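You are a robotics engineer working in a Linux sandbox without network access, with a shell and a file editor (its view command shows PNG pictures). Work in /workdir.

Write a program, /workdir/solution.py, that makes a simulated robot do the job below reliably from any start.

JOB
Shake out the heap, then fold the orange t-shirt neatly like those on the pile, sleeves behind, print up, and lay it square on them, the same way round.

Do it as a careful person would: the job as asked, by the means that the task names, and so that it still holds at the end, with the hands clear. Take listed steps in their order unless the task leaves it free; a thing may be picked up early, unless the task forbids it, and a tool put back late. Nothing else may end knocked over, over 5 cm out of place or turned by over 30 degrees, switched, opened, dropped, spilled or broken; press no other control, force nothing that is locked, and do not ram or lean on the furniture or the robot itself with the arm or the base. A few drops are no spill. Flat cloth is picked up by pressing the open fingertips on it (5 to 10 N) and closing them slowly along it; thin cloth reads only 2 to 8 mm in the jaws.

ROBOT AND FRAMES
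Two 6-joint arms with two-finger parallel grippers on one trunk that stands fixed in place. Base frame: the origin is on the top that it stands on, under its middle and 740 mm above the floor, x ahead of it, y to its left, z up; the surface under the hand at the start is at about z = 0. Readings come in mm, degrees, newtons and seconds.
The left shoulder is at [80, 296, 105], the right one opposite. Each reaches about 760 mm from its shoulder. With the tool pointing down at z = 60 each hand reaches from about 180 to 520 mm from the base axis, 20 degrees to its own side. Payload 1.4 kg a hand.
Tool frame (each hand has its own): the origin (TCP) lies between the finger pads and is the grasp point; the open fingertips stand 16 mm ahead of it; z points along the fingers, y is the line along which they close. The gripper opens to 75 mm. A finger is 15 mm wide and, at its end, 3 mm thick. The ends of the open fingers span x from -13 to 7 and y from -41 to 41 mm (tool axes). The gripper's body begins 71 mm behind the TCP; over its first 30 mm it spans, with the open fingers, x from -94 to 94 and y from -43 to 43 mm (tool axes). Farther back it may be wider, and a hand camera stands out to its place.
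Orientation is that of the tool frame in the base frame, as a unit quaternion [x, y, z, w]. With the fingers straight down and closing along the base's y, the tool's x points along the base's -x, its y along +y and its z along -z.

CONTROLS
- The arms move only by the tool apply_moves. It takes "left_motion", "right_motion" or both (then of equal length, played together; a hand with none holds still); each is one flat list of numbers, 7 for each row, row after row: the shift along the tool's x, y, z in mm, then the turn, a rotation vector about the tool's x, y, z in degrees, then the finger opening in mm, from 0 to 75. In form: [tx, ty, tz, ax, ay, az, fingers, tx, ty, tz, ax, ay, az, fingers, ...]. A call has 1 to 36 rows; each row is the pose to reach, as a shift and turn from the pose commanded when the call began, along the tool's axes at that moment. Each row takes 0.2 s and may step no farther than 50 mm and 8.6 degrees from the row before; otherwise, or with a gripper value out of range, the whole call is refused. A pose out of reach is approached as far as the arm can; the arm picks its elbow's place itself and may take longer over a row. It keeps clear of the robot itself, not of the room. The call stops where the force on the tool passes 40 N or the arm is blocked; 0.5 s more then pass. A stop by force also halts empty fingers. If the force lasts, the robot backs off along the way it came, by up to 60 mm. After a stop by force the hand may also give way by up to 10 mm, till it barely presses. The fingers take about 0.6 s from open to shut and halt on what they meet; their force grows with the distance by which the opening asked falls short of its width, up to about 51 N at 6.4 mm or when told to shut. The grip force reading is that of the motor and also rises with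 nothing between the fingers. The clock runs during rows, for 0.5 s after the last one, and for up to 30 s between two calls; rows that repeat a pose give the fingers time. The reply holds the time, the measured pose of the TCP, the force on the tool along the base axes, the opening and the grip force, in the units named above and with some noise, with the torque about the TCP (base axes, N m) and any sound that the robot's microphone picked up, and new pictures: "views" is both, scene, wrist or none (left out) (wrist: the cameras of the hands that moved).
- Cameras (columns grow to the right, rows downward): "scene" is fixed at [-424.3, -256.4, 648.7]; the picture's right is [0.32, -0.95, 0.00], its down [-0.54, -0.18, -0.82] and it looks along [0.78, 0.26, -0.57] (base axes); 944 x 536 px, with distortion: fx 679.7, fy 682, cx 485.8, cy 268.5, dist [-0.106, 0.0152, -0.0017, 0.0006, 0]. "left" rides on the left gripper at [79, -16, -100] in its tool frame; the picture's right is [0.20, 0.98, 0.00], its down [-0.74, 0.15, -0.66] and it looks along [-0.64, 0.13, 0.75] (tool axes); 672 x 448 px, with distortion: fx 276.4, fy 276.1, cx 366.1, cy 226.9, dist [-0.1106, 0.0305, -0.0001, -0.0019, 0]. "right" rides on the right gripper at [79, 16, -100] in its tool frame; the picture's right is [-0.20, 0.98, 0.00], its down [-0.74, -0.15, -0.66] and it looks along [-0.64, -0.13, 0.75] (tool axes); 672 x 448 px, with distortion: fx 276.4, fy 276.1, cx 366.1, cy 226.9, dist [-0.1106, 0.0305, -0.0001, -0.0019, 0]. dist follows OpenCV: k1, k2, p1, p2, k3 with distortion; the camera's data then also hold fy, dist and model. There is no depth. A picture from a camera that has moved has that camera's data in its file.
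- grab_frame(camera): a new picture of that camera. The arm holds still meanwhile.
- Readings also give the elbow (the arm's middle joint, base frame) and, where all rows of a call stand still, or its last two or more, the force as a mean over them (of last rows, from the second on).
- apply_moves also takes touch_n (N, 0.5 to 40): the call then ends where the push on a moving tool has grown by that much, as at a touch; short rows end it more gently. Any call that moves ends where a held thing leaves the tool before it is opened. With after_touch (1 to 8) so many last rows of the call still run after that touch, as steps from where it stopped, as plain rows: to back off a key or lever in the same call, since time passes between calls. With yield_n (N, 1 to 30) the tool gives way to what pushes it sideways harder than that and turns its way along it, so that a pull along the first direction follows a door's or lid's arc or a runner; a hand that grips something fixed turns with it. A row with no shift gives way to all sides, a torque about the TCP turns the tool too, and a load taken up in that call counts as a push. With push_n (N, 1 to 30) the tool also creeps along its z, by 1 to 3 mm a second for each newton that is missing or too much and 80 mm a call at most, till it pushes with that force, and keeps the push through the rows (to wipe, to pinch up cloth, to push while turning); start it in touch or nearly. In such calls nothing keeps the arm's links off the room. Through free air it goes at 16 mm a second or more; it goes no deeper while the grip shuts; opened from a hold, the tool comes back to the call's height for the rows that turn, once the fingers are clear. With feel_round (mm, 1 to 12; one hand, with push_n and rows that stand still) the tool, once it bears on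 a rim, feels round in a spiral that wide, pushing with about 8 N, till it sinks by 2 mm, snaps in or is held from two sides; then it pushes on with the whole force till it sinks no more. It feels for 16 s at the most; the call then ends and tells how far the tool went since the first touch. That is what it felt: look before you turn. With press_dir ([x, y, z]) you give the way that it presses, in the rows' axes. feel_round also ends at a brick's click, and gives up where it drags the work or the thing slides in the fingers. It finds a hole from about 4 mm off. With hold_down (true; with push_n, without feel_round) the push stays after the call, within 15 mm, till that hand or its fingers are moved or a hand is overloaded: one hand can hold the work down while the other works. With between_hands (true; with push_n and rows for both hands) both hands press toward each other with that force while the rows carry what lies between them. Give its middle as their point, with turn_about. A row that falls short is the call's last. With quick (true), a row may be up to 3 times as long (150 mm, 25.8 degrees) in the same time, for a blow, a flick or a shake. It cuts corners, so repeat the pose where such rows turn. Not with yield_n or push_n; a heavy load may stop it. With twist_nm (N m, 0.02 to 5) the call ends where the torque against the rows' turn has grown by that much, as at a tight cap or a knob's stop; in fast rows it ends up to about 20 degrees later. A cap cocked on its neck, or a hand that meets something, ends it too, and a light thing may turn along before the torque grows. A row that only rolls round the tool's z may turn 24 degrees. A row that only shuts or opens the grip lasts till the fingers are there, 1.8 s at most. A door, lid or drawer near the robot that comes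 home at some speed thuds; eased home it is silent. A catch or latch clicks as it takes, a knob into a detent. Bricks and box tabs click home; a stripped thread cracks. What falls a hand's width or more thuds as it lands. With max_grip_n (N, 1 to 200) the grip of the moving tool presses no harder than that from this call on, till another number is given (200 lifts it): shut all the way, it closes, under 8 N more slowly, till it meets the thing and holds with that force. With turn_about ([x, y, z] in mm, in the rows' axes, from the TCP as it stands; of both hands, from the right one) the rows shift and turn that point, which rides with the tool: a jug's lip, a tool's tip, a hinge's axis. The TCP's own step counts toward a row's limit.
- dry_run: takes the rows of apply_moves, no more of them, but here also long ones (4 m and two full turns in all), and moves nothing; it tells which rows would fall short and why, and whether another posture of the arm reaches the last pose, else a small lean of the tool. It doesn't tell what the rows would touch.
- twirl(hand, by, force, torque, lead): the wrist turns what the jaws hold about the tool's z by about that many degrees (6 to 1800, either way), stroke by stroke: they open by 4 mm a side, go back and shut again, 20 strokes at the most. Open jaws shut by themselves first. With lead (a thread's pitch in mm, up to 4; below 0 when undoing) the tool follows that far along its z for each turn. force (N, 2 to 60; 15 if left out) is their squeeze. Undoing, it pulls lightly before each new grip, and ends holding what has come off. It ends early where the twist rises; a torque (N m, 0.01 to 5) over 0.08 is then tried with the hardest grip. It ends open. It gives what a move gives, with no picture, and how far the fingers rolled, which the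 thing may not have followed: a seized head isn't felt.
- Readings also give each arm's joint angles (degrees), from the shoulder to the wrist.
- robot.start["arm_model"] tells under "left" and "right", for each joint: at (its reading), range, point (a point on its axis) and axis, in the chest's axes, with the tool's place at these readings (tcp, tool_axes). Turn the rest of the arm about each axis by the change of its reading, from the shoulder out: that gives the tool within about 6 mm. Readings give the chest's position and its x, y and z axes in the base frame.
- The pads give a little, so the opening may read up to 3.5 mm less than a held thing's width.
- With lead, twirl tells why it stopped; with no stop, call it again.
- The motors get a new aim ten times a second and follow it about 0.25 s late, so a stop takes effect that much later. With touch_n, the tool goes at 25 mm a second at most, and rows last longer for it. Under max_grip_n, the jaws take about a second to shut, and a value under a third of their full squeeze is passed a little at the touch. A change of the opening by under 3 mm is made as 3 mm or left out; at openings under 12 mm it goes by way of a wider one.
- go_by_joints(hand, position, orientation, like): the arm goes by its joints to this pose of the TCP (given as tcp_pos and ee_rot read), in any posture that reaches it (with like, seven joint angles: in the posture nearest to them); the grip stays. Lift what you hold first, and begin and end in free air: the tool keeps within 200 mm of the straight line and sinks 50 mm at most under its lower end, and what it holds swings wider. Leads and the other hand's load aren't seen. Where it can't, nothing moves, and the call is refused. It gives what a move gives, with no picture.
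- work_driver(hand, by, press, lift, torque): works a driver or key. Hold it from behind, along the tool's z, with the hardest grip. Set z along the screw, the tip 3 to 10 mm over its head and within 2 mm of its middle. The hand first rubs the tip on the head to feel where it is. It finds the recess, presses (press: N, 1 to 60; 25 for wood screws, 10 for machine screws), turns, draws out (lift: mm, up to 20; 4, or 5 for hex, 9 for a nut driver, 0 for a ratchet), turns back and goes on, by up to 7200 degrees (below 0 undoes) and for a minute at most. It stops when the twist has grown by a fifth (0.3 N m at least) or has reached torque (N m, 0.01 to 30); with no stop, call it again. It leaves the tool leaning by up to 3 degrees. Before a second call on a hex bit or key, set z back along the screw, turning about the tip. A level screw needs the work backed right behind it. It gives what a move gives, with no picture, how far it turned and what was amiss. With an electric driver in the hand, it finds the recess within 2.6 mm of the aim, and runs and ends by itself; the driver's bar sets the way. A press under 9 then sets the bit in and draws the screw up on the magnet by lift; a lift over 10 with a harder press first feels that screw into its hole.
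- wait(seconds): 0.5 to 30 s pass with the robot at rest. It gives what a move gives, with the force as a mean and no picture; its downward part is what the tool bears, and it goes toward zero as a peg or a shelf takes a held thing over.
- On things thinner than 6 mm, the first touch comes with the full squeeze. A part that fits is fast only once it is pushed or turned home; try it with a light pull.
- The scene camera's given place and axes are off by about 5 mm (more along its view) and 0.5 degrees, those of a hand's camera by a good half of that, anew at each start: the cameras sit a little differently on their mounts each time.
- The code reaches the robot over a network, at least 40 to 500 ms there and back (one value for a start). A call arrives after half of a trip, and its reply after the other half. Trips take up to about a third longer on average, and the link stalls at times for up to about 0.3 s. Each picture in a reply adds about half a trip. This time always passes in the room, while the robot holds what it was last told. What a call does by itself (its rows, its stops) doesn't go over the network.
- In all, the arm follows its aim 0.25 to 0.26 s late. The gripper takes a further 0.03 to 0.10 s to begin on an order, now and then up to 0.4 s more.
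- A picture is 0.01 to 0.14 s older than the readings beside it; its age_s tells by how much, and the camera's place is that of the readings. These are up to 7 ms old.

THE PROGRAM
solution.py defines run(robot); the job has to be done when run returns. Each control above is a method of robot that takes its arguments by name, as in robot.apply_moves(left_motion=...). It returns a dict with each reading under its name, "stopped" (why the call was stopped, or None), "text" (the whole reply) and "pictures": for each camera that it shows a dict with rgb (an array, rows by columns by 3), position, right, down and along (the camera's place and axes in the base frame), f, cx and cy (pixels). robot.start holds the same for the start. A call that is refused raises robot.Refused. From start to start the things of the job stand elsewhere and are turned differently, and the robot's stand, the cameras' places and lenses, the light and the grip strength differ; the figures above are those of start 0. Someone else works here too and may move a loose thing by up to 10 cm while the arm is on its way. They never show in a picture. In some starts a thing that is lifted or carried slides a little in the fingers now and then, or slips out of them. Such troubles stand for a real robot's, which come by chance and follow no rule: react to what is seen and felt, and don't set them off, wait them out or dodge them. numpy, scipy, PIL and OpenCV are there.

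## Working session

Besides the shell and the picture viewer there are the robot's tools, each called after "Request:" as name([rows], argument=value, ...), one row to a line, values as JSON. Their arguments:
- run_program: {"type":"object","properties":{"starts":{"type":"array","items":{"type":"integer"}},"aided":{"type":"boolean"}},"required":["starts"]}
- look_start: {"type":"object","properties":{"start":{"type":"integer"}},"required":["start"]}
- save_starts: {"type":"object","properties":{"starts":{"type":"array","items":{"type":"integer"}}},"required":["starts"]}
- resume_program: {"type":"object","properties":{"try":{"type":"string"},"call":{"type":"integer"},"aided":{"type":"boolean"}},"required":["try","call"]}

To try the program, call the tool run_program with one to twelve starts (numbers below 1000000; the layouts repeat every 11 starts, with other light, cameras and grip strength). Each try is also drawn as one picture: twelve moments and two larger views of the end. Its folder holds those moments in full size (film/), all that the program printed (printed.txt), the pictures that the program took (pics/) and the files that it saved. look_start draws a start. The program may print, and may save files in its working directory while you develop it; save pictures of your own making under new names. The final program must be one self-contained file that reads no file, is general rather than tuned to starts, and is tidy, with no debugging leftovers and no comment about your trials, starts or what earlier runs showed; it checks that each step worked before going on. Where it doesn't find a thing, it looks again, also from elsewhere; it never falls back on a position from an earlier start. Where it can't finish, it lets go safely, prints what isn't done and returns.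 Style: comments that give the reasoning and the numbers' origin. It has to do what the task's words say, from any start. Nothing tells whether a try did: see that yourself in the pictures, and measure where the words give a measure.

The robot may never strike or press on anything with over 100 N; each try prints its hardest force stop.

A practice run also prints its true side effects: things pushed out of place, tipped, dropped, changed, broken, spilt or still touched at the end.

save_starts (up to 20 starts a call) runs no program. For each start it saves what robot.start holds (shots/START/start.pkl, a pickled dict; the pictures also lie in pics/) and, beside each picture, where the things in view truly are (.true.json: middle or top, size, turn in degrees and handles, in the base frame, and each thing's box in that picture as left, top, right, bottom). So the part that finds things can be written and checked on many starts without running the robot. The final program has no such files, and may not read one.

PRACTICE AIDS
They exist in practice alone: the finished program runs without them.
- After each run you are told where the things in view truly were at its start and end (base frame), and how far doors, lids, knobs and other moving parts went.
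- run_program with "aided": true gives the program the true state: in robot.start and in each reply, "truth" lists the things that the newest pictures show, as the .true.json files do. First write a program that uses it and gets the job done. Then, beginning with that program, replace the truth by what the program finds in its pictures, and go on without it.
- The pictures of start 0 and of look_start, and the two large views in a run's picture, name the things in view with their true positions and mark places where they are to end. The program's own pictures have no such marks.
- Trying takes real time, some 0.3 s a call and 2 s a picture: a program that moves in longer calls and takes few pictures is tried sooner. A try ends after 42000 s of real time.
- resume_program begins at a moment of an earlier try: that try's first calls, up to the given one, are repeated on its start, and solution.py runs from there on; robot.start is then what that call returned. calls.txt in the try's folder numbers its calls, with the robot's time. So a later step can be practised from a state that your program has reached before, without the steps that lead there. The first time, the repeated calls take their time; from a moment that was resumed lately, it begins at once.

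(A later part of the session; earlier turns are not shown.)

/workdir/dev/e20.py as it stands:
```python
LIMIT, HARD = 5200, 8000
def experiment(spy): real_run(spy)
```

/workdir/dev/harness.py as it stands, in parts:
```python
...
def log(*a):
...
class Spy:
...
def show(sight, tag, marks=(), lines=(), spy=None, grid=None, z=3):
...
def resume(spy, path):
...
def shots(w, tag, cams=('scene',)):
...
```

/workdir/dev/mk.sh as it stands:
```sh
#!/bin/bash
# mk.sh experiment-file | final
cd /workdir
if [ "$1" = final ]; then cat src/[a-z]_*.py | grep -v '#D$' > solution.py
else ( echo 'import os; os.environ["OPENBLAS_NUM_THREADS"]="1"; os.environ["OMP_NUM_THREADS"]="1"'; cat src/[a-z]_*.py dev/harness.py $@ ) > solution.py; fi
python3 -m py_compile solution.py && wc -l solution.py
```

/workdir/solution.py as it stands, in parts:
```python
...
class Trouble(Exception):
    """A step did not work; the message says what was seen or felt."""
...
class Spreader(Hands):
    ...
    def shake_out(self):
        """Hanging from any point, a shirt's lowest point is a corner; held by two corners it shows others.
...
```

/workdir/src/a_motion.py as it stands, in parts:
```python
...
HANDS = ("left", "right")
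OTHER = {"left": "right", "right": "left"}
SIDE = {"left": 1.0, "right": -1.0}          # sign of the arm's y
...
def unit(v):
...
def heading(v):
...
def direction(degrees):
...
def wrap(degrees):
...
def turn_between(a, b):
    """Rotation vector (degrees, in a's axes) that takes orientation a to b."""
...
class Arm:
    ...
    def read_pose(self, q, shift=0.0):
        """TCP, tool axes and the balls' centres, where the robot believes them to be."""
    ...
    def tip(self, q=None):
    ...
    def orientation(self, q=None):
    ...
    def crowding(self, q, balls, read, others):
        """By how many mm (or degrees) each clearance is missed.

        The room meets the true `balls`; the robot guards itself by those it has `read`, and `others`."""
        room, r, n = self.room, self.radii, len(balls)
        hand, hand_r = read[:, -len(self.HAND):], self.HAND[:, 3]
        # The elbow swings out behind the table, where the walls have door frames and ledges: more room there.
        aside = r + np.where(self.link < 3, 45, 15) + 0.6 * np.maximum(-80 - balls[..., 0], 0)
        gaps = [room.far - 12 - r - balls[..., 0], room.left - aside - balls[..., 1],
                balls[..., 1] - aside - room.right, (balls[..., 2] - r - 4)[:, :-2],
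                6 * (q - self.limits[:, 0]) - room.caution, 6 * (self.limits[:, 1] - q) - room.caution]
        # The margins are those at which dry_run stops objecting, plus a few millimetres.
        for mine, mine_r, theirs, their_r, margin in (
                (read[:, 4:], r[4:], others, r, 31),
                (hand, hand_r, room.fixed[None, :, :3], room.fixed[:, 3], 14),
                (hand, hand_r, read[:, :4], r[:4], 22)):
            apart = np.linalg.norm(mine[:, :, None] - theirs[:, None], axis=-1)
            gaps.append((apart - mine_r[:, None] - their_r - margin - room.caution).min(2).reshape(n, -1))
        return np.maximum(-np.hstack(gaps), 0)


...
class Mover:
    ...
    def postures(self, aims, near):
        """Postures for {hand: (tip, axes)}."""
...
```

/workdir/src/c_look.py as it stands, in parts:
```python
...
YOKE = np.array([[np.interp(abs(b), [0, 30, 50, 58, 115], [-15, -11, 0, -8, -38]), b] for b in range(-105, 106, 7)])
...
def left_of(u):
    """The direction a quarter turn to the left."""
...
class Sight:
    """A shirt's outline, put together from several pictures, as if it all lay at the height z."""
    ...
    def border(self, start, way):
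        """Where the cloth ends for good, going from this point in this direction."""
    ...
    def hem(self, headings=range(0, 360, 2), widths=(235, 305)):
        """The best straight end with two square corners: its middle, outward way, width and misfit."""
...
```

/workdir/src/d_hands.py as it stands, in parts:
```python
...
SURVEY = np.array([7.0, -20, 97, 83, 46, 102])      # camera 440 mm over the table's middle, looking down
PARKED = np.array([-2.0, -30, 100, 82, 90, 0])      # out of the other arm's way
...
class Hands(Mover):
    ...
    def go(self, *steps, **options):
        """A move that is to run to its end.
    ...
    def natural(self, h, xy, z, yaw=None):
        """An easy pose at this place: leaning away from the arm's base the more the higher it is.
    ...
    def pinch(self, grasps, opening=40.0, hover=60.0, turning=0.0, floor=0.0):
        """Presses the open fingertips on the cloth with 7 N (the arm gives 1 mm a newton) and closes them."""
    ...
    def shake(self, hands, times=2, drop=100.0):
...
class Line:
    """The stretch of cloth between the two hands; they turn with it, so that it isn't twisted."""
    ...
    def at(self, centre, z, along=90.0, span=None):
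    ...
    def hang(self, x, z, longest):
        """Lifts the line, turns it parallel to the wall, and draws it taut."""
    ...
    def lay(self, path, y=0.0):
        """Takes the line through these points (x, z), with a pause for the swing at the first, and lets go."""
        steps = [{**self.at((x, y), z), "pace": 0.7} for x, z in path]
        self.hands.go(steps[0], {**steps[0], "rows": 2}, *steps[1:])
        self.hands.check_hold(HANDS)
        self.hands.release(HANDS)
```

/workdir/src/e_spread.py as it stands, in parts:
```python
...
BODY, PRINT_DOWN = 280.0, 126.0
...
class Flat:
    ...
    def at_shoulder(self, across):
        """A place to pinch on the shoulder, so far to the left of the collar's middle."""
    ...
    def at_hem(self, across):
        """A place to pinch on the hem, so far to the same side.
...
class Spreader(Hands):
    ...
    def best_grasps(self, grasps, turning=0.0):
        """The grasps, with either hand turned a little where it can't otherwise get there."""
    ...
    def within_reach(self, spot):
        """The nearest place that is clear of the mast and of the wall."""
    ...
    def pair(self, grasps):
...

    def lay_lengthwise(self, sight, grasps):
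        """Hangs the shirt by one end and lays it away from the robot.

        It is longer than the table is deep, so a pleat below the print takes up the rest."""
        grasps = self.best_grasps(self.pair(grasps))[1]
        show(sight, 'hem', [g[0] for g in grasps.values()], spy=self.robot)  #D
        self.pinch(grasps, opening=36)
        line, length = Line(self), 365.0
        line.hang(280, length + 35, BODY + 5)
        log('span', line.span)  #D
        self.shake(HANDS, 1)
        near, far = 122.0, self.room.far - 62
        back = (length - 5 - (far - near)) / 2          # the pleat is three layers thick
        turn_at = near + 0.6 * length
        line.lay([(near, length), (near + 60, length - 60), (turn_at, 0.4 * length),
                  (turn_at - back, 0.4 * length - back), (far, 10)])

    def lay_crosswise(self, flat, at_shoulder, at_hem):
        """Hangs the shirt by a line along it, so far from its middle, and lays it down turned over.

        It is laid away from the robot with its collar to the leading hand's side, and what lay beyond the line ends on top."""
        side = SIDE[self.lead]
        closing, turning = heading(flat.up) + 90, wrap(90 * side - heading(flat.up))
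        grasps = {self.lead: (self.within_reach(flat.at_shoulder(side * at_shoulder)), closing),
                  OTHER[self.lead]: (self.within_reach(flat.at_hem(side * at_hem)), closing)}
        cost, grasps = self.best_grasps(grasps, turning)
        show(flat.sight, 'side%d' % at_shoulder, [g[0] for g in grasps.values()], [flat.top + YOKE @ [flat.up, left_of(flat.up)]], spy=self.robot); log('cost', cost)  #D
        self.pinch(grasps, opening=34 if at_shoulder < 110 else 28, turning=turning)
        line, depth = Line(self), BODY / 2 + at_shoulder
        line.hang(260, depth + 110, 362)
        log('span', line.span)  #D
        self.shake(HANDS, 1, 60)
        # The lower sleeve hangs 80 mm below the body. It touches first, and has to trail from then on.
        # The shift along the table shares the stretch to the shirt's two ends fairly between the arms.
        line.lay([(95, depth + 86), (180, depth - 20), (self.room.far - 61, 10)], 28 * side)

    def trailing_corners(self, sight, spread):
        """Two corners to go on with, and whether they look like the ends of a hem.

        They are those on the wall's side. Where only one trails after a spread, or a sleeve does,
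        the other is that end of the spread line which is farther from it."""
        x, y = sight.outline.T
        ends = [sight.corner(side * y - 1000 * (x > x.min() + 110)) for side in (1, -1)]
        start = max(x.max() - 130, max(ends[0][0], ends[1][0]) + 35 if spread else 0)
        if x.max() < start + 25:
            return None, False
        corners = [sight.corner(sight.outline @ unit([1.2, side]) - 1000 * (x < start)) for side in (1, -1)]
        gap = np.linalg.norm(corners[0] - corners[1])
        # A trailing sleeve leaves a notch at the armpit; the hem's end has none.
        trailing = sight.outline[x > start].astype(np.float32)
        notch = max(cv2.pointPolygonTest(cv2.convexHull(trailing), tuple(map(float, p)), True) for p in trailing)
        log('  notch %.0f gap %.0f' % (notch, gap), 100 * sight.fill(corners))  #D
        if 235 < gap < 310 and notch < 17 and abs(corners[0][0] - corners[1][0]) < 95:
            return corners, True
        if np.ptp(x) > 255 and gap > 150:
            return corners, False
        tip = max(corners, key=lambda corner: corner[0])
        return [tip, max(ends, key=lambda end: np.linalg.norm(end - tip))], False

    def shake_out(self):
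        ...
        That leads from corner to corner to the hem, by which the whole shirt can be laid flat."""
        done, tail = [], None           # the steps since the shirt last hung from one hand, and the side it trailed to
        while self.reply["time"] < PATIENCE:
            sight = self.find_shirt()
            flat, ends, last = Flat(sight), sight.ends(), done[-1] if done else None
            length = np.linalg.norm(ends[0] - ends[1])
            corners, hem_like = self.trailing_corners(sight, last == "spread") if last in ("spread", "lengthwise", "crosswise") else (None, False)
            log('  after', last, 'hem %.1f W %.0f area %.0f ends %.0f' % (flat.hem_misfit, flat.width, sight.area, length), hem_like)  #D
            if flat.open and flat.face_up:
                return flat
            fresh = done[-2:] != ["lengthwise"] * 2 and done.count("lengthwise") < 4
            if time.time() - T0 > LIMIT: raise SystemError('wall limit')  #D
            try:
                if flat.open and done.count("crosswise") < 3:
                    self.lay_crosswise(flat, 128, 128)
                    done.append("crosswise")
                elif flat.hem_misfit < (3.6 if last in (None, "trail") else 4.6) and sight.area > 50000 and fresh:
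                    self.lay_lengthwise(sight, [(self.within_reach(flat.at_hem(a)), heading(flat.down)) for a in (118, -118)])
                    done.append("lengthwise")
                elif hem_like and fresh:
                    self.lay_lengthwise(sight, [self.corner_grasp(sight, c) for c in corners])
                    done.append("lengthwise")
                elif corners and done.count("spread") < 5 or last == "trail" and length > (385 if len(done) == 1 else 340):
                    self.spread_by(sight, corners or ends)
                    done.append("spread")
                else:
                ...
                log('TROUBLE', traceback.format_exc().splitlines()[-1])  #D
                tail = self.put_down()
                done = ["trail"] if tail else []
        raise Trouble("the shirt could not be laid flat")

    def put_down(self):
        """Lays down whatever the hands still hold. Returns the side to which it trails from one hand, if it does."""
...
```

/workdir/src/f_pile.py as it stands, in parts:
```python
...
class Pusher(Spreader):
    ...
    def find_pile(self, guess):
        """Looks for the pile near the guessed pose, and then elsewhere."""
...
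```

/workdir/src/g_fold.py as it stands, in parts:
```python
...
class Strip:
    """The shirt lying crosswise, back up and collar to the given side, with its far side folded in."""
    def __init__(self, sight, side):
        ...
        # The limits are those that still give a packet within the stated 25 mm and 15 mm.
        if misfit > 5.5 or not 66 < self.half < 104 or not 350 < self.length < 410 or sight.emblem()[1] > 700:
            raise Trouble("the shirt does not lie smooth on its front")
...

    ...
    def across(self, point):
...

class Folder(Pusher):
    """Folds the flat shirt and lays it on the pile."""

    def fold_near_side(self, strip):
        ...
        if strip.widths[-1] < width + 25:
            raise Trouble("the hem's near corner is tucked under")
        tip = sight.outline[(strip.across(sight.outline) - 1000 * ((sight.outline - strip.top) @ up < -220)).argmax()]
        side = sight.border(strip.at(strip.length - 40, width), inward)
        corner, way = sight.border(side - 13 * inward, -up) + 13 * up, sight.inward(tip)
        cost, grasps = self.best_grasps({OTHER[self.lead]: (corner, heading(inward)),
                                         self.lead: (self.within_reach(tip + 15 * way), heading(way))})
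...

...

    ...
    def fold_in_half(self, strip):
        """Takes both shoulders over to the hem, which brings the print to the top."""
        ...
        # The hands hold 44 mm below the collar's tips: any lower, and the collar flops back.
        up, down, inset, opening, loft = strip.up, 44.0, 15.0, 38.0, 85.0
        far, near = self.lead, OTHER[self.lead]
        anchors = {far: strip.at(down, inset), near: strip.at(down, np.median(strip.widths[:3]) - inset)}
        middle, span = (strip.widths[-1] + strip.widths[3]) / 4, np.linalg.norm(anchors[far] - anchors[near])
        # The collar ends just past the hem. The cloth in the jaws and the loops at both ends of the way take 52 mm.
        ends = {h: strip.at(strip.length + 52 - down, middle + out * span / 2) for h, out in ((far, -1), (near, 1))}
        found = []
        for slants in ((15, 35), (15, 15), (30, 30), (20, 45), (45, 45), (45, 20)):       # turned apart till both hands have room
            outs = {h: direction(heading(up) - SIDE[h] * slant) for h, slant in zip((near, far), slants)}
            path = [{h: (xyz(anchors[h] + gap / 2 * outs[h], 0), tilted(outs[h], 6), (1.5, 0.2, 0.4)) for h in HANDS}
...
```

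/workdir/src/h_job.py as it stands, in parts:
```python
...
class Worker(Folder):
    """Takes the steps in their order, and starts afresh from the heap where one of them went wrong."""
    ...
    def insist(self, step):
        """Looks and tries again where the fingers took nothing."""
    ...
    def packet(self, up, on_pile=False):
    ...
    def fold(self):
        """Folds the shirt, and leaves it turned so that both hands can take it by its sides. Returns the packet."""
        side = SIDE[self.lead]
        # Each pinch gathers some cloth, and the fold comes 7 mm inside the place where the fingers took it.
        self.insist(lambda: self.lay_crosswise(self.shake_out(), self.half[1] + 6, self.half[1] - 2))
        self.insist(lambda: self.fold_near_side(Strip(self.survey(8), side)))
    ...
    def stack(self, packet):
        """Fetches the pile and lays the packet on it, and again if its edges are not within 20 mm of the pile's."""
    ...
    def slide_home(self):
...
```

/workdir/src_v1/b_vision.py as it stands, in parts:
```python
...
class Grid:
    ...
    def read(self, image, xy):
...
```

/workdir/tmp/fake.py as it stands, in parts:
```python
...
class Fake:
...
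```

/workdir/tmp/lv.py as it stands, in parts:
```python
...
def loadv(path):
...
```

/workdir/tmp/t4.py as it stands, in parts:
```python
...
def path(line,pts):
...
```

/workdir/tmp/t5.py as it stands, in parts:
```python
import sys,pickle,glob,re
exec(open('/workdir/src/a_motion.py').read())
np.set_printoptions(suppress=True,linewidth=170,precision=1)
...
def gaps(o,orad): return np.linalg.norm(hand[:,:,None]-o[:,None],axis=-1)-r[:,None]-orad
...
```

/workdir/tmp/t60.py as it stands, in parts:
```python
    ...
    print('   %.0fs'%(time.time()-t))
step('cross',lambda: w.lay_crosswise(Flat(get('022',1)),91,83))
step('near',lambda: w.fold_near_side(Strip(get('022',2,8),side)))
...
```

```bash
cd /workdir; python3 - <<'E'
def sub(f,a,b):
    s=open(f).read(); assert s.count(a)==1,(f,a,s.count(a)); open(f,'w').write(s.replace(a,b))
sub('src/a_motion.py','''        # The margins are those at which dry_run''','''        # Where the wrist's centre comes over the arm's base, the first joint would have to whirl round.
        ahead = ((hand[:, 0, :2] - self.base) * direction(-SIDE[self.name] * q[:, 0]).T).sum(1, keepdims=True)
        gaps.append(2 * (ahead - 24) - room.caution)
        # The margins are those at which dry_run''')
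E
dev/mk.sh dev/e20.py; cat > tmp/t62.py <<'E'
from lv import *
from fake import Fake
f=Fake(ns); spy=Spy(f); ns['SPY']=spy; ns['log']=lambda *a:None; w=Worker(spy); w.room.far=445; w.room.left,w.room.right=462,-732
a=w.arms['right']
for x,y,z in ((260,-172,340),(140,-180,325),(125,-165,310),(110,-165,310),(110,-165,290),(95,-165,310),(120,-185,245),(140,-185,245),(122,-142,365)):
  for sk in (-30,0,30):
    q=w.postures({'right':w.natural('right',(x,y),z,90+sk-90)},{'left':PARKED,'right':SURVEY})['right']
    probe=np.vstack([np.zeros(6),.02*np.eye(6)]); t,A,_=a.read_pose(q+probe); J=np.hstack([t[1:]-t[0],3*turn_between(A[0],A[1:])])/.02
    print(x,y,z,sk,q.round(),a.tip(q).round(),'smin %.2f'%np.linalg.svd(J)[1][-1],'lean %.0f'%np.degrees(np.arccos(-a.orientation(q)[2,2])))
E
cd tmp; python3 t62.py; grep -vE truth ../runs/024_start5/log.txt | cut -c1-170 | head -60; head -3 ../runs/022_start5/calls.txt; cat ../dev/e14.py ../dev/e13.py | head -60
```

```text
1860 solution.py
260 -172 340 -30 [ 14. -21.  75.  86.  76.  49.] [ 260. -172.  340.] smin 1.07 lean 42
260 -172 340 0 [ 23. -18.  71.  86.  83.  25.] [ 260. -172.  340.] smin 1.08 lean 42
260 -172 340 30 [ 32. -18.  69.  86.  89.   2.] [ 260. -172.  340.] smin 1.08 lean 43
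140 -180 325 -30 [ 39. -45.  89.  86.  87.  52.] [ 141. -179.  325.] smin 0.16 lean 50
140 -180 325 0 [ 44. -44.  88.  86.  90.  47.] [ 140. -180.  325.] smin 0.17 lean 50
140 -180 325 30 [ 47. -42.  86.  86.  87.  20.] [ 140. -180.  325.] smin 0.25 lean 50
125 -165 310 -30 [ 48. -47.  95.  86.  89.  76.] [ 125. -165.  310.] smin 0.17 lean 46
125 -165 310 0 [ 51. -44.  92.  86.  90.  54.] [ 125. -165.  310.] smin 0.27 lean 46
125 -165 310 30 [ 53. -41.  89.  86.  87.  26.] [ 125. -165.  310.] smin 0.36 lean 46
110 -165 310 -30 [ 51. -47.  94.  86.  87.  62.] [ 111. -164.  310.] smin 0.16 lean 47
110 -165 310 0 [ 56. -46.  93.  86.  90.  59.] [ 110. -165.  310.] smin 0.17 lean 47
110 -165 310 30 [ 59. -43.  90.  86.  88.  32.] [ 110. -165.  310.] smin 0.28 lean 47
110 -165 290 -30 [ 49. -50.  99.  86.  86.  72.] [ 110. -165.  290.] smin 0.17 lean 44
110 -165 290 0 [ 56. -47.  97.  86.  91.  58.] [ 110. -165.  290.] smin 0.25 lean 44
110 -165 290 30 [ 59. -43.  94.  86.  88.  31.] [ 110. -165.  290.] smin 0.36 lean 43
95 -165 310 -30 [ 57. -47.  93.  86.  86.  53.] [  96. -163.  309.] smin 0.16 lean 48
95 -165 310 0 [ 59. -46.  92.  86.  87.  49.] [  95. -164.  310.] smin 0.16 lean 48
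95 -165 310 30 [ 65. -45.  91.  86.  90.  37.] [  95. -165.  310.] smin 0.20 lean 48
120 -185 245 -30 [ 43. -54. 108.  86.  88.  69.] [ 120. -185.  245.] smin 0.17 lean 39
120 -185 245 0 [ 51. -49. 105.  86.  92.  52.] [ 120. -185.  245.] smin 0.30 lean 38
120 -185 245 30 [ 55. -46. 103.  86.  90.  26.] [ 120. -185.  245.] smin 0.42 lean 37
140 -185 245 -30 [ 39. -49. 107.  86.  90.  69.] [ 140. -185.  245.] smin 0.33 lean 37
140 -185 245 0 [ 44. -44. 103.  86.  90.  45.] [ 140. -185.  245.] smin 0.47 lean 35
140 -185 245 30 [ 48. -41. 101.  86.  89.  19.] [ 140. -185.  245.] smin 0.57 lean 34
122 -142 365 -30 [ 50. -42.  84.  86.  86.  86.] [ 122. -142.  365.] smin 0.19 lean 52
122 -142 365 0 [ 50. -38.  80.  86.  84.  57.] [ 122. -142.  365.] smin 0.29 lean 53
122 -142 365 30 [ 53. -35.  76.  86.  81.  29.] [ 122. -142.  365.] smin 0.37 lean 53
#1 go_by 0 rows t=155.7 wall=3 
#2 go_by 0 rows t=156.7 wall=4 
#3 apply 1 rows t=157.7 wall=6  | l [260. 128. 316.] F[ 1. -0.  1.] o73.0 g0 | r [ 261. -128.  316.] F[1. 0. 2.] o75.0 g0
#4 wait 0 rows t=158.9 wall=7 
strip half 90 length 381 misfit 3.3 head -90 [173. 173. 171. 172. 170. 166.] [ 388.3 -198.6]
  plan [132, 145, 117, 107, 111, 138, 238]
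  half (15, 15) 238
  plan [107, 82, 104, 80, 91, 94, 181]
  half (15, 35) 181
  view 1 strip call 6 area 63344 unseen 0
#7 apply 18 rows t=167.1 wall=22  | l [ 175. -163.   95.] F[-0.  1.  1.] o38.0 g0 | r [ 412. -176.   98.] F[ 0.  0. -0.] o38.2 g0
#8 apply 4 rows t=168.8 wall=26  | l [ 219. -165.   72.] F[-0.  3. -1.] o38.0 g0 | r [ 373. -177.   74.] F[-1. -0.  0.] o38.2 g0
#9 apply 8 rows t=171.3 wall=43  | l [ 220. -164.   22.] F[-0. -2.  4.] o38.0 g0 | r [ 376. -176.   21.] F[-1. -2.  4.] o38.2 g0
level {'left': np.float64(10.253113305744872), 'right': np.float64(8.153036864727513)}
#10 apply 8 rows t=173.9 wall=77  | l [ 227. -152.   21.] F[ 0. -4.  4.] o2.2 g15 | r [ 376. -160.   23.] F[ 1. -1.  3.] o4.0 g17
#11 apply 13 rows t=177.4 wall=120  | l [226.  30.  94.] F[ 0. -2.  1.] o2.2 g14 | r [365.  13. 100.] F[ 0. -0. -0.] o4.0 g17
#15 apply 9 rows t=181.3 wall=174  | l [226. 195.  37.] F[ 0. -2. -1.] o2.0 g14 | r [366. 189.  42.] F[-3. -5. -1.] o4.0 g17
#19 apply 9 rows t=185.2 wall=244  | l [223. 229. 102.] F[-0.  0. -2.] o24.5 g0 | r [364. 220. 103.] F[-2. -3. -0.] o24.0 g0
#20 apply 20 rows t=190.1 wall=263  | l [260. 127. 314.] F[-1.  0. -2.] o75.0 g0 | r [ 261. -127.  317.] F[ 2. -0.  1.] o75.0 g0
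#21 wait 0 rows t=191.4 wall=265 
packet [312.5 128.6] 94.0 [189.8 185.4] 0.9405695021515715
  view 2 packet call 23 area 33084 unseen 0
  view 3 tow call 24 area 33084 unseen 0
course 39.06586902934944
  plan [11, 9, 0, 0, 0, 0, 0, 15]
#25 apply 14 rows t=197.3 wall=282  | l [232. 305. 242.] F[-0. -1.  1.] o59.5 g0 | r [312.  33. 124.] F[-0.  0.  0.] o59.0 g0
#26 apply 1 rows t=198.3 wall=283  | r [313.  36. 101.] F[ 0. -0.  1.] o59.0 g0
#27 apply 4 rows t=199.9 wall=287  | r [314.  37.  39.] F[ 1. -1.  6.] o58.8 g0
level {'right': np.float64(5.714069935007036)}
#28 apply 4 rows t=201.5 wall=294  | r [313.  54.  39.] F[-1. -2.  2.] o59.0 g0
#29 apply 8 rows t=203.9 wall=328  | r [314.  49.  25.] F[1. 0. 2.] o4.0 g42
#30 apply 17 rows t=208.1 wall=401  | r [162.  68.  32.] F[1. 1. 0.] o4.0 g42
#31 apply 9 rows t=210.8 wall=422  | r [127.  29. 118.] F[-0. -0.  0.] o25.8 g0
#32 apply 14 rows t=215.0 wall=427  | l [260. 130. 314.] F[-0.  1.  0.] o75.0 g0 | r [ 259. -127.  314.] F[-1. -0. -0.] o74.8 g0
#33 wait 0 rows t=216.3 wall=430 
packet [225.1 119.4] 40.0 [186.8 187.8] 0.9457234875611465
  view 4 packet call 35 area 33184 unseen 0
#37 apply 15 rows t=222.3 wall=445  | l [232. 304. 242.] F[0. 0. 1.] o75.0 g0 | r [ 171. -475.  234.] F[ 0.  0. -0.] o74.8 g0
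#38 wait 0 rows t=223.5 wall=447 
#40 apply 2 rows t=225.2 wall=452  | l [232. 305. 242.] F[-0.  0.  0.] o75.0 g0 | r [ 156. -447.  229.] F[1. 1. 2.] o74.8 g0
#41 wait 0 rows t=226.4 wall=454 
  view 5 pile call 42 area 27380 unseen 0
pile [ 212.5 -485.5] 2 [178.8 161.8] 0.95 [('blue', [220.0, -482.0], 2.0), ('grey', [227.0, -488.0], 0.0)]
  push plan [ 0. 80.  0.] [ 90. 290.   0.] 2.2 2
  push right 0 expect [ 292.4 -482.7    2. ]
#43 apply 4 rows t=228.9 wall=459  | l [232. 305. 242.] F[-0.  1.  0.] o75.0 g0 | r [  78. -494.  125.] F[ 0. -0.  0.] o74.8 g0
#44 apply 6 rows t=230.8 wall=462  | r [  76. -495.   22.] F[-0.  0. -0.] o74.8 g0
#45 apply 8 rows t=233.3 wall=469  | r [ 173. -493.   22.] F[-1. -1. -0.] o74.8 g0
Traceback (most recent call last):
  File "solution.py", line 1561, in run
    try: experiment(Spy(robot))
         ~~~~~~~~~~^^^^^^^^^^^^
  File "solution.py", line 1584, in experiment
    w.slide(pose_of(pile[0]), np.array([100., 90]), np.array([285., -190, 5]), np.array([18., 30, 15]), locate, s.outline[::10])
    ~~~~~~~^^^^^^^^^^^^^^^^^^^^^^^^^^^^^^^^^^^^^^^^^^^^^^^^^^^^^^^^^^^^^^^^^^^^^^^^^^^^^^^^^^^^^^^^^^^^^^^^^^^^^^^^^^^^^^^^^^^^^
  File "solution.py", line 1347, in slide
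    hanging(self, self.robot, 'push')
    ^^^^^^^
NameError: name 'hanging' is not defined

1 0.9 s go_by_joints
2 1.9 s go_by_joints
3 5.6 s apply_moves
LIMIT = 1e9
class Strip:
    """`at` counts down from the collar's tips and in from the far edge"""
    def __init__(self, sight):
        up = direction(90); out = -left_of(up); along = sight.outline @ up; self.sight = sight
        edge = np.array([sight.border(sight.centre + (t - sight.centre @ up) * up, out) for t in np.linspace(along.min() + 30, along.max() - 70, 12)])
        slope, offset = np.polyfit(edge @ up, edge @ out, 1)
        self.up = unit(up + slope * out); self.inward = left_of(self.up)
        self.top, way, self.misfit = sight.yoke(self.up, YOKE[np.abs(YOKE[:, 1]) <= 70])
        self.half = (self.top - offset * out) @ self.inward; self.origin = self.top - self.half * self.inward
        self.length = (self.top - sight.border(self.top - 200 * self.up, -self.up)) @ self.up
        self.widths = [(sight.border(self.at(t, 40), self.inward) - self.origin) @ self.inward for t in (60, 100, 140, 200, 280, self.length - 30)]
        log('strip half %.0f length %.0f misfit %.1f way %.0f head %.0f' % (self.half, self.length, self.misfit, heading(way) - heading(self.up), heading(self.up)), np.round(self.widths), self.origin)
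    def at(self, down, across): return self.origin - down * self.up + across * self.inward
def shots(w, spy, tag, cams=('scene',)):
    for c in cams: cv2.imwrite('h%02d_%s_%s.jpg' % (COUNT[0], tag, c[0]), w.grab(c)['rgb'][..., ::-1])
def fold_over(w, travel, land, pitch, loft, cams=('scene',)):
    a = {h: w.arms[h].tip()[:2] for h in HANDS}; R = {h: tool(w.yaw(h)) for h in HANDS}; steps = []
    for f in (.05, .2, .35, .5, .65, .8, .92, 1):
        st = {'pace': .55}
        for h, d in travel.items():
            n = np.linalg.norm(d); z = min(loft * n + 18, 24 + .95 * n * f, land + 1.0 * n * (1 - f))
            st[h] = (xyz(a[h] + f * d, z), turn(pitch * f * unit(np.cross([0, 0, 1.], xyz(d, 0)))) @ R[h])
        steps.append(st)
    w.go(*steps[:5]); w.check_hold(HANDS); shots(w, w.robot, 'mid', cams); w.go(*steps[5:]); w.check_hold(HANDS); shots(w, w.robot, 'down', cams[1:])
    w.release(HANDS, 28, 20 * unit(sum(travel.values())), 60)
def second_fold(w, s, spy, var):
    st = Strip(s); W = np.clip(2 * st.half, 162, 172); n, u = st.inward, st.up
    hem = s.border(s.border(st.at(st.length - 40, W), n) - 12 * n, -u) + 10 * u
    rel = s.outline - st.origin; tip = s.outline[(rel @ n - 1000 * (rel @ u < -220)).argmax()]; way = s.inward(tip); log('sleeve tip', (tip - st.origin) @ np.array([-u, n]).T)
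    gs = {'left': (tip + 16 * way, heading(way) + 90), 'right': (hem, heading(n) if 'x' in var else heading(u))}; cost, gs = w.best_grasps(gs); log('cost', cost)
    show(s, 'fold1', [g[0] for g in gs.values()] + [st.top], [[st.at(0, 0), st.at(st.length, 0), st.at(st.length, W), st.at(0, W)]], spy=spy)
    w.pinch(gs, opening=30)
    d = {h: (w.arms[h].tip()[:2] - st.origin) @ n - W for h in HANDS}; log('flaps', d)
    fold_over(w, {h: -(2 * d[h] - 8) * n for h in HANDS}, 18, 40, .4)
def half_fold(w, s, spy, var):
    st = Strip(s); u, n = st.up, st.inward; mid = st.at(st.length - 30, 80)
    far, near = (s.border(s.border(mid, k * n) - 14 * k * n, -u) + 13 * u for k in (-1, 1))
    cost, gs = w.best_grasps({'left': (far, heading(n)), 'right': (near, heading(n) if 'x' in var else heading(u))}); log('cost', cost)
    show(s, 'strip', [far, near], spy=spy); w.pinch(gs, opening=36)
    tips = {h: w.arms[h].tip()[:2] for h in HANDS}; span = np.linalg.norm(far - near); centre = np.mean(st.widths[2:5]) / 2
    fold_over(w, {h: st.at(25, centre - SIDE[h] * span / 2) - tips[h] for h in HANDS}, 24, 20, .45, ('scene', 'left', 'right'))
def carry(w, s, spy, goal, goal_heading, top, var):
    box = Box(s, direction(90)); u = box.up; n = left_of(u); log('packet', box.centre, heading(u), box.size, box.fill)
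    turning = wrap(goal_heading + 180 - heading(u)); gs = {}
    for h in HANDS:
        out = unit(u - SIDE[h] * n); corner = s.border(box.centre + (box.size[0] / 2 - 70) * u - SIDE[h] * (box.size[1] / 2 - 55) * n, out)
        gs[h] = (corner - 14 * out, heading(out))
    cost, gs = w.best_grasps(gs, turning); log('cost', cost, gs)
    show(s, 'packet', [g[0] for g in gs.values()], [box.corners()], spy=spy, z=12); w.pinch(gs, opening=46, turning=turning)
    b = Line(w); c = direction(goal_heading); hang = (b.centre - box.centre) @ u + box.size[0] / 2; aside = (b.centre - box.centre) @ n
    end = goal + (hang - box.size[0] / 2) * c + aside * left_of(-c); along = b.heading + turning; start = end - (hang + 5) * c; log('hang', hang, 'span', b.span, b.heading, b.skew)
    slow = lambda p, *steps: [{**s, 'pace': p} for s in steps]
    w.go(*slow(.6, b.at(b.centre - 15 * u, 50, b.heading), b.at(b.centre - 90 * u, hang + 30, b.heading))); w.check_hold(HANDS); shots(w, spy, 'lift', ('scene', 'left', 'right'))
    here = b.centre - 90 * u
    w.go(*slow(.6, *[b.at(here + f * (start - here), hang + top + 35, b.heading + min(1, 1.3 * f) * turning) for f in (.25, .5, .75, 1)]), {'hold': HANDS, 'rows': 3}); w.check_hold(HANDS); shots(w, spy, 'over', ('scene', 'left', 'right'))
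    w.go(*slow(.45, b.at(start + 12 * c, hang + top - 5, along), b.at(end - 20 * c, top + 42, along), b.at(end, top + 18, along))); w.check_hold(HANDS); w.release(HANDS, 30)
def experiment(spy):
    w = resume(Pusher, spy); var = ''
    w.lay_crosswise(Flat(w.survey()), 82)
```

```bash
cd /workdir; python3 - <<'E'
def sub(f,a,b):
    s=open(f).read(); assert s.count(a)==1,(f,a,s.count(a)); open(f,'w').write(s.replace(a,b))
sub('src/a_motion.py','2 * (ahead - 24)','2 * (ahead - 30)')
sub('src/d_hands.py','''        """Takes the line through these points (x, z), with a pause for the swing at the first, and lets go."""
        steps = [{**self.at((x, y), z), "pace": 0.7} for x, z in path]''','''        """Takes the line through these points (x, z and maybe a heading), with a pause for the swing at the first, and lets go."""
        steps = [{**self.at((x, y), *rest), "pace": 0.7} for x, *rest in path]''')
sub('src/e_spread.py','''    def lay_lengthwise(self, sight, grasps):
        """Hangs the shirt by one end and lays it away from the robot.

        It is longer than the table is deep, so a pleat below the print takes up the rest."""
        grasps = self.best_grasps(self.pair(grasps))[1]
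''','''    def lay_lengthwise(self, sight, grasps, keep_face=None):
        """Hangs the shirt by one end and lays it away from the robot.

        It is longer than the table is deep, so a pleat below the print takes up the rest. The same face
        stays up if the left hand takes the first grasp; `keep_face` tells whether that is wanted."""
        found = [self.best_grasps(dict(zip(HANDS, order))) + (order is grasps,) for order in (grasps, grasps[::-1])
                 if order[0][0][1] > order[1][0][1] - 120]
        grasps = min(found, key=lambda f: f[0] + 400 * (f[2] != keep_face))[1]
''')
s=open('src/e_spread.py').read()
a=s.index('    def lay_crosswise('); b=s.index('    def trailing_corners(')
s=s[:a]+'''    def side_grasps(self, flat, at_shoulder, at_hem):
        """The cost, the grasps and the turn for hanging the shirt by a line along it, so far from its middle."""
        side = SIDE[self.lead]
        closing, turning = heading(flat.up) + 90, wrap(90 * side - heading(flat.up))
        grasps = {self.lead: (self.within_reach(flat.at_shoulder(side * at_shoulder)), closing),
                  OTHER[self.lead]: (self.within_reach(flat.at_hem(side * at_hem)), closing)}
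        return *self.best_grasps(grasps, turning), turning

    def lay_crosswise(self, flat, at_shoulder, at_hem):
        """Hangs the shirt by a line along it, and lays it down turned over.

        It is laid away from the robot with its collar to the leading hand's side, and what lay beyond the line ends on top."""
        side, (_, grasps, turning) = SIDE[self.lead], self.side_grasps(flat, at_shoulder, at_hem)
        show(flat.sight, 'side%d' % at_shoulder, [g[0] for g in grasps.values()], [flat.top + YOKE @ [flat.up, left_of(flat.up)]], spy=self.robot); log('cost', _)  #D
        self.pinch(grasps, opening=34, turning=turning)
        line, depth = Line(self), BODY / 2 + at_shoulder
        line.hang(260, depth + 100, 362)
        log('span', line.span)  #D
        self.shake(HANDS, 1, 60)
        # The lower sleeve hangs 70 mm below the body and has to trail from its first touch on. So first the
        # collar's end and then the hem's comes as near to the robot as that hand can at its height.
        line.lay([(147, depth + 72, 90 + 9 * side), (148, depth + 2, 90 - 4 * side), (self.room.far - 61, 10)], -8 * side)

'''+s[b:]
open('src/e_spread.py','w').write(s)
sub('src/e_spread.py','''            if flat.open and flat.face_up:
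                return flat
''','''            across = (105, 100) if flat.face_up else (128, 128)
            ready = flat.open and self.side_grasps(flat, *across)[0] < 600
            if ready and flat.face_up:
                return flat
''')
sub('src/e_spread.py','''                if flat.open and done.count("crosswise") < 3:
                    self.lay_crosswise(flat, 128, 128)''','''                if ready and done.count("crosswise") < 3:
                    self.lay_crosswise(flat, *across)''')
sub('src/e_spread.py','''                    self.lay_lengthwise(sight, [(self.within_reach(flat.at_hem(a)), heading(flat.down)) for a in (118, -118)])''',
'''                    grasps = [(self.within_reach(flat.at_hem(a)), heading(flat.down)) for a in (-118, 118)]
                    self.lay_lengthwise(sight, grasps, flat.face_up if flat.open else None)''')
sub('src/e_spread.py','''                tail = self.put_down()
                done = ["trail"] if tail else []
''','''                tail = self.put_down()
                done = ["trail"] if tail else ["failed"]
''')
sub('src/g_fold.py','''        up, down, inset, opening, loft = strip.up, 44.0, 15.0, 38.0, 85.0
        far, near = self.lead, OTHER[self.lead]
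        anchors = {far: strip.at(down, inset), near: strip.at(down, np.median(strip.widths[:3]) - inset)}
        middle, span = (strip.widths[-1] + strip.widths[3]) / 4, np.linalg.norm(anchors[far] - anchors[near])
        # The collar ends just past the hem. The cloth in the jaws and the loops at both ends of the way take 52 mm.
        ends = {h: strip.at(strip.length + 52 - down, middle + out * span / 2) for h, out in ((far, -1), (near, 1))}
        found = []
        for slants in ((15, 35), (15, 15), (30, 30), (20, 45), (45, 45), (45, 20)):       # turned apart till both hands have room
''','''        # The near shoulder has sagged while it hung, so the place on it is taken from its outline.
        up, opening, loft = strip.up, 38.0, 85.0
        far, near, width, slant = self.lead, OTHER[self.lead], np.median(strip.widths[:3]), unit(strip.up + strip.inward)
        anchors = {far: strip.at(44, 15), near: strip.sight.border(strip.at(80, width - 55), slant) - 21 * slant}
        # The collar ends just past the hem. The cloth in the jaws and the loops at both ends of the way take 52 mm.
        aside = ((strip.widths[-1] + strip.widths[3]) / 2 - width) / 2
        ends = {h: strip.at(strip.length + 52 - (strip.top - spot) @ up, strip.across(spot) + aside) for h, spot in anchors.items()}
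        found = []
        for slants in SLANTS:       # turned apart till both hands have room
''')
E
sed -i 's/^class Folder(Pusher):/SLANTS = [(a, b) for a in (15, 30, 45, 60) for b in (15, 35, 50)]\n\n\nclass Folder(Pusher):/' src/g_fold.py
dev/mk.sh dev/e20.py; cat > tmp/t63.py <<'E'
from lv import *
from fake import Fake
f=Fake(ns); spy=Spy(f); ns['SPY']=spy; w=Worker(spy); w.room.far=445; w.room.left,w.room.right=462,-732; f.room=w.room
for k in ('show','shots','show_box'): ns[k]=lambda *a,**k: None
ns['log']=lambda *a: None
w.half=np.array([96.5,85.5])
class Stop(Exception): pass
plan0=w.plan
def plan(path):
    c,q=plan0(path); out=[]
    for h in HANDS:
        A=w.arms[h].orientation(q[0][h]); o=unit(path[0][h][0]-path[1][h][0]); y=A[:,1]*np.sign(A[:,1]@o)
        B=w.arms[h].orientation(q[-1][h])
        out.append('%s slant %3.0f tilt %3.0f lean %2.0f | end lean %2.0f fwd %3.0f miss %.0f'%(h[0],abs(wrap(heading(y)+90)),np.degrees(np.arcsin(-y[2])),np.degrees(np.arccos(-A[2,2])),np.degrees(np.arccos(-B[2,2])),np.degrees(np.arcsin(B[1,2])),np.linalg.norm(w.arms[h].tip(q[-1][h])-path[-1][h][0])))
    print('%4.0f'%c,*out,'span %.0f'%np.linalg.norm(path[1]['left'][0]-path[1]['right'][0]),flush=True); return 5000,q
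w.plan=plan
for run,v,dy in (('029_start31',10,36),('029_start32',12,36)):
    P=loadv('/workdir/runs/%s/v%02d.pkl'%(run,v))
    for p in P: p.place=p.place+[0,dy,0]
    s=Strip(Sight(P,w.room,10),-1); print(run,s.origin)
    try: w.fold_in_half(s)
    except Trouble as e: print(e)
E
cd tmp; time python3 t63.py
```

```text
1874 solution.py
029_start31 [ 395.6 -192. ]
 464 l slant  18 tilt   6 lean 41 | end lean 50 fwd -42 miss 0 r slant  24 tilt   4 lean 36 | end lean 49 fwd  26 miss 0 span 126
 262 l slant  12 tilt   5 lean 40 | end lean 39 fwd -20 miss 0 r slant  27 tilt   8 lean 40 | end lean 35 fwd  23 miss 0 span 126
 222 l slant  10 tilt   5 lean 40 | end lean 34 fwd -12 miss 1 r slant  50 tilt   2 lean 47 | end lean 30 fwd  23 miss 0 span 126
 525 l slant  30 tilt   6 lean 36 | end lean 39 fwd  -8 miss 0 r slant  24 tilt   4 lean 33 | end lean 32 fwd  17 miss 0 span 126
 434 l slant  30 tilt   6 lean 38 | end lean 38 fwd  -8 miss 1 r slant  34 tilt   6 lean 41 | end lean 32 fwd  17 miss 0 span 126
 347 l slant  29 tilt   5 lean 37 | end lean 34 fwd -12 miss 1 r slant  47 tilt   3 lean 47 | end lean 30 fwd  22 miss 1 span 126
 206 l slant  46 tilt   6 lean 35 | end lean 51 fwd -34 miss 0 r slant  18 tilt   5 lean 32 | end lean 36 fwd  13 miss 0 span 126
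 169 l slant  45 tilt   6 lean 35 | end lean 53 fwd -34 miss 0 r slant  34 tilt   6 lean 42 | end lean 36 fwd  13 miss 0 span 126
 479 l slant  46 tilt   6 lean 33 | end lean 33 fwd  -8 miss 1 r slant  48 tilt   2 lean 47 | end lean 36 fwd  28 miss 0 span 126
2127 l slant  61 tilt   6 lean 34 | end lean 43 fwd -16 miss 9 r slant  17 tilt   6 lean 32 | end lean 46 fwd  28 miss 1 span 126
 190 l slant  60 tilt   6 lean 33 | end lean 49 fwd -35 miss 0 r slant  35 tilt   6 lean 42 | end lean 33 fwd  15 miss 0 span 126
 217 l slant  60 tilt   6 lean 29 | end lean 35 fwd -23 miss 0 r slant  56 tilt  -1 lean 46 | end lean 30 fwd  21 miss 0 span 126
the hands can't get at the shoulders
029_start32 [ 400.4 -200.5]
 292 l slant  16 tilt   6 lean 43 | end lean 50 fwd -28 miss 0 r slant  26 tilt   3 lean 36 | end lean 32 fwd  12 miss 0 span 123
 321 l slant  15 tilt   6 lean 44 | end lean 35 fwd -13 miss 1 r slant  35 tilt   5 lean 44 | end lean 36 fwd  24 miss 1 span 123
 365 l slant  13 tilt   2 lean 24 | end lean 22 fwd  -5 miss 0 r slant  62 tilt  -5 lean 47 | end lean 29 fwd  20 miss 0 span 123
1249 l slant  32 tilt   6 lean 40 | end lean 67 fwd  -5 miss 1 r slant  20 tilt   5 lean 35 | end lean 38 fwd   8 miss 0 span 123
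 158 l slant  30 tilt   6 lean 42 | end lean 51 fwd -35 miss 0 r slant  34 tilt   6 lean 45 | end lean 37 fwd  15 miss 0 span 123
 272 l slant  29 tilt   6 lean 38 | end lean 50 fwd -28 miss 0 r slant  60 tilt  -5 lean 47 | end lean 30 fwd  17 miss 0 span 123
 217 l slant  47 tilt   7 lean 39 | end lean 55 fwd -33 miss 0 r slant  14 tilt   6 lean 33 | end lean 36 fwd  10 miss 0 span 123
 142 l slant  47 tilt   6 lean 38 | end lean 48 fwd -33 miss 0 r slant  31 tilt   7 lean 43 | end lean 31 fwd  14 miss 0 span 123
 269 l slant  45 tilt   6 lean 36 | end lean 46 fwd -33 miss 0 r slant  50 tilt  -1 lean 47 | end lean 34 fwd  22 miss 0 span 123
 231 l slant  59 tilt   6 lean 37 | end lean 53 fwd -36 miss 0 r slant  14 tilt   6 lean 33 | end lean 34 fwd  10 miss 0 span 123
 184 l slant  60 tilt   6 lean 35 | end lean 52 fwd -37 miss 0 r slant  35 tilt   5 lean 44 | end lean 32 fwd  13 miss 0 span 123
 256 l slant  60 tilt   6 lean 32 | end lean 46 fwd -29 miss 0 r slant  55 tilt  -3 lean 47 | end lean 30 fwd  18 miss 0 span 123
the hands can't get at the shoulders
real	0m13.378s
user	0m13.194s
sys	0m0.148s
```

```bash
cd /workdir; python3 - <<'E'
def sub(f,a,b):
    s=open(f).read(); assert s.count(a)==1,(f,a,s.count(a)); open(f,'w').write(s.replace(a,b))
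sub('src/g_fold.py','SLANTS = [(a, b) for a in (15, 30, 45, 60) for b in (15, 35, 50)]\n\n\n','')
sub('src/g_fold.py','for slants in SLANTS:','for slants in ((45, 35), (30, 35), (60, 35), (45, 15), (15, 50), (15, 35)):')
sub('src/g_fold.py','slant) - 21 * slant}','slant) - (13 + self.bite / 2) * slant}')
sub('src/g_fold.py','not 66 < self.half < 104','not 64 < self.half < 106')
sub('src/g_fold.py','''            raise Trouble("the hem's near corner is tucked under")
        tip = sight.outline[(strip.across(sight.outline) - 1000 * ((sight.outline - strip.top) @ up < -220)).argmax()]
''','''            raise Trouble("the hem's near corner is tucked under")
        tip = sight.outline[(strip.across(sight.outline) - 1000 * ((sight.outline - strip.top) @ up < -220)).argmax()]
        if strip.across(tip) < strip.half + BODY / 2 + 12:
            raise Trouble("the near sleeve is tucked under")
''')
sub('src/h_job.py','''        # Each pinch gathers some cloth, and the fold comes 7 mm inside the place where the fingers took it.
        self.insist(lambda: self.lay_crosswise(self.shake_out(), self.half[1] + 6, self.half[1] - 2))''','''        # Each pinch gathers some cloth: the fold comes 15 mm inside the place where the fingers took the shoulder.
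        self.insist(lambda: self.lay_crosswise(self.shake_out(), self.half[1] + 15, self.half[1] + 9))''')
E
grep -n -E "view|^cost" runs/018_start5/log.txt | head; grep -E "t=8[0-5]\." runs/018_start5/log.txt | cut -c1-60; grep -E "t=8[0-5]\." runs/017_start5/log.txt | cut -c1-60; ls dev/state*; cat dev/e16.py | tail -20; tail -20 runs/022_start5/solution.py; sed -n 25,40p runs/022_start5/calls.txt
```

```text
21:  view 1 pile call 18 area 27540 unseen 2
36:  view 2 pile call 29 area 27312 unseen 2
51:  view 3 pile call 40 area 27616 unseen 2
66:  view 4 pile call 51 area 27300 unseen 0
82:  view 5 pile call 62 area 27504 unseen 0
97:  view 6 pile call 73 area 27544 unseen 0
112:  view 7 pile call 84 area 27368 unseen 6
129:  view 8 pile call 97 area 27092 unseen 4
#45 apply 5 rows t=81.4 wall=218  | r [ 258. -428.  121.] F[
#46 apply 7 rows t=83.6 wall=223  | l [232. 305. 242.] F[ 0.
#47 wait 0 rows t=84.9 wall=225 
#32 apply 23 rows t=81.8 wall=906  | l [261. 128. 315.] F[ 0
#33 wait 0 rows t=83.1 wall=909 
dev/state:
0.pkl
1.pkl
10.pkl
11.pkl
13.pkl
15.pkl
2.pkl
26.pkl
3.pkl
4.pkl
5.pkl
6.pkl
7.pkl
8.pkl
9.pkl

dev/state017:
0.pkl
10.pkl
11.pkl
13.pkl
15.pkl
2.pkl
3.pkl
5.pkl
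6.pkl
7.pkl
8.pkl
9.pkl

dev/state018:
0.pkl
1.pkl
10.pkl
11.pkl
13.pkl
15.pkl
2.pkl
26.pkl
3.pkl
4.pkl
5.pkl
6.pkl
7.pkl
8.pkl
9.pkl
def experiment(spy):
    w = resume(Folder, spy)
    pile = [w.find_pile(np.array([200., -500]))]
    def locate(pose):
        pile[0] = w.find_pile(pose[:2], direction(pose[2])); return pose_of(pile[0])
    w.slide(pose_of(pile[0]), np.array([100., 90]), np.array([285., -190, 5]), np.array([18., 30, 15]), locate)
    s, packet = packet_view(w, direction(35))
    w.carry(s, packet, pile[0])
    on_pile(w, pile[0])
    w.adrift = set(HANDS); w.anchor()
    for h in HANDS:
        w.arms[h].grip = OPEN if w.reply[h + '_opening'] > 15 else 0.0
    return w
def run(robot):
    try: experiment(Spy(robot))
    except Exception:
        log(traceback.format_exc()); print(traceback.format_exc().splitlines()[-1][-120:])
LIMIT = 1e9
def shots(w, tag, cams=('scene',)):
    for c in cams: cv2.imwrite('h%02d_%s_%s.jpg' % (COUNT[0], tag, c[0]), w.grab(c)['rgb'][..., ::-1])
def packet_view(w, up, tag='packet', z=14):
    s = w.survey(z); box = Box(s, up); log('packet', box.centre, heading(box.up), box.size, box.fill); show(s, tag, [], [box.corners()], spy=w.robot, z=z); shots(w, tag)
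    return s, box
def experiment(spy):
    w = resume(Folder, spy)
    w.lay_crosswise(Flat(w.survey()), 98, 90)
    w.fold_near_side(Strip(w.survey(8)))
    w.fold_in_half(Strip(w.survey(10)))
    packet_view(w, direction(90))
25 60.0 s apply_moves
26 62.5 s apply_moves
27 65.6 s apply_moves
28 68.1 s apply_moves
29 69.1 s apply_moves
30 74.5 s apply_moves
31 76.3 s apply_moves
32 81.8 s apply_moves
33 83.1 s wait
34 83.3 s grab_frame
35 83.7 s grab_frame
36 84.8 s go_by_joints
37 85.8 s go_by_joints
38 86.8 s apply_moves
39 88.3 s wait
40 88.6 s grab_frame
```

```bash
cd /workdir; cat > dev/e21.py <<'E'
LIMIT, HARD = 2500, 3000
def experiment(spy):
    w = resume(spy, '/workdir/dev/state017/5.pkl')
    w.find_pile(np.array([215., -485, 0])); w.home = w.pile
    w.stack(w.fold())
    w.slide_home()
    w.packet(direction(w.pile[2]), on_pile=True)
    shots(w, 'end')
E
sed -i 's/w.adrift = set(HANDS); w.anchor()/w.adrift = set(HANDS); w.room.caution = 0.0; w.anchor()/' dev/harness.py
dev/mk.sh dev/e21.py; cd tmp; sed -i 's/,91,83))/,102,96))/' t60.py; python3 t60.py -1 2>&1 | tail -30
```

```text
1879 solution.py
    travel {'left': np.float64(95.99352743117271), 'right': np.float64(159.27353479844498)}
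   1s
== half
    strip half 90 length 381 misfit 3.0 head -90 out 2 print 0 [173. 173. 171. 172. 170. 166.] [ 388.3 -198.6]
      plan [94, 75, 80, 74, 73, 72, 175]
      half (45, 35) 175
    level {'left': np.float64(-1.9995913522394897), 'right': np.float64(-2.2118426982170174)}
   1s
== swing
      print 3248.0 [-23.7  -4.6] extent [-93.4 -92.3] [99.  93.3] like [193. 177.]
    course 39.60732985752213
      plan [45, 40, 0, 0, 0, 0, 0, 0]
      plan [9, 8, 0, 0, 0, 0, 0, 8]
    level {'right': np.float64(-3.3776052015876807)}
TROUBLE the fingers did not get round all layers
   1s
== carry
      print 3428.0 [-28.   -7.1] extent [-94.3 -92.9] [99.1 94. ] like [193. 177.]
      plan [164, 113, 8, 69, 237, 5, 42, 25, 0, 0, 3]
      plan [492, 365, 63, 4, 24, 0, 43, 27, 1, 0, 3]
    level {'left': np.float64(-2.999998826989856), 'right': np.float64(-3.406361563452929)}
TROUBLE the fingers did not get round all layers
   2s
== recarry
      print 3104.0 [-21.4  -2.1] extent [-94.8 -96.2] [96.4 93.9] like [193. 177.]
      plan [57, 54, 1, 0, 19, 28, 39, 22, 0, 0, 2]
      plan [57, 54, 1, 0, 19, 28, 40, 23, 1, 0, 2]
    level {'left': np.float64(38.00002250674842), 'right': np.float64(37.82515580432637)}
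TROUBLE the fingers did not get round all layers
   1s
```

Request:
resume_program(try="017_start5", call=35, aided=true)

```text
start 5: the program ran to its end; ended at 439 s after 120 calls; force stops 0; side effects: rag pile is still touched; picture: runs/030_start5/film.png
truly, at the start (base frame, mm): small orange t-shirt middle [169.0, -89.0, 22.0], its own corners (two of the hem, then the upper outer ends) [[147.0, -4.0, 2.0], [89.0, -75.0, 10.0], [89.0, -159.0, 15.0], [268.0, -50.0, 1.0]], the middle of its top edge [128.0, -191.0, 7.0], 24% lying open; folded blue t-shirt middle [220.0, -482.0, 30.0], turned -88.0 degrees; folded grey t-shirt middle [227.0, -488.0, 10.0], turned -90.0 degrees
truly, at the end (base frame, mm): small orange t-shirt middle [218.0, -463.0, 55.0], its own corners (two of the hem, then the upper outer ends) [[303.0, -440.0, 51.0], [275.0, -522.0, 47.0], [235.0, -448.0, 59.0], [226.0, -409.0, 54.0]], the middle of its top edge [317.0, -466.0, 53.0], 29% lying open; folded blue t-shirt middle [220.0, -457.0, 30.0], turned -96.0 degrees; folded grey t-shirt middle [223.0, -462.0, 10.0], turned -96.0 degrees
SystemError: hard limit
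```

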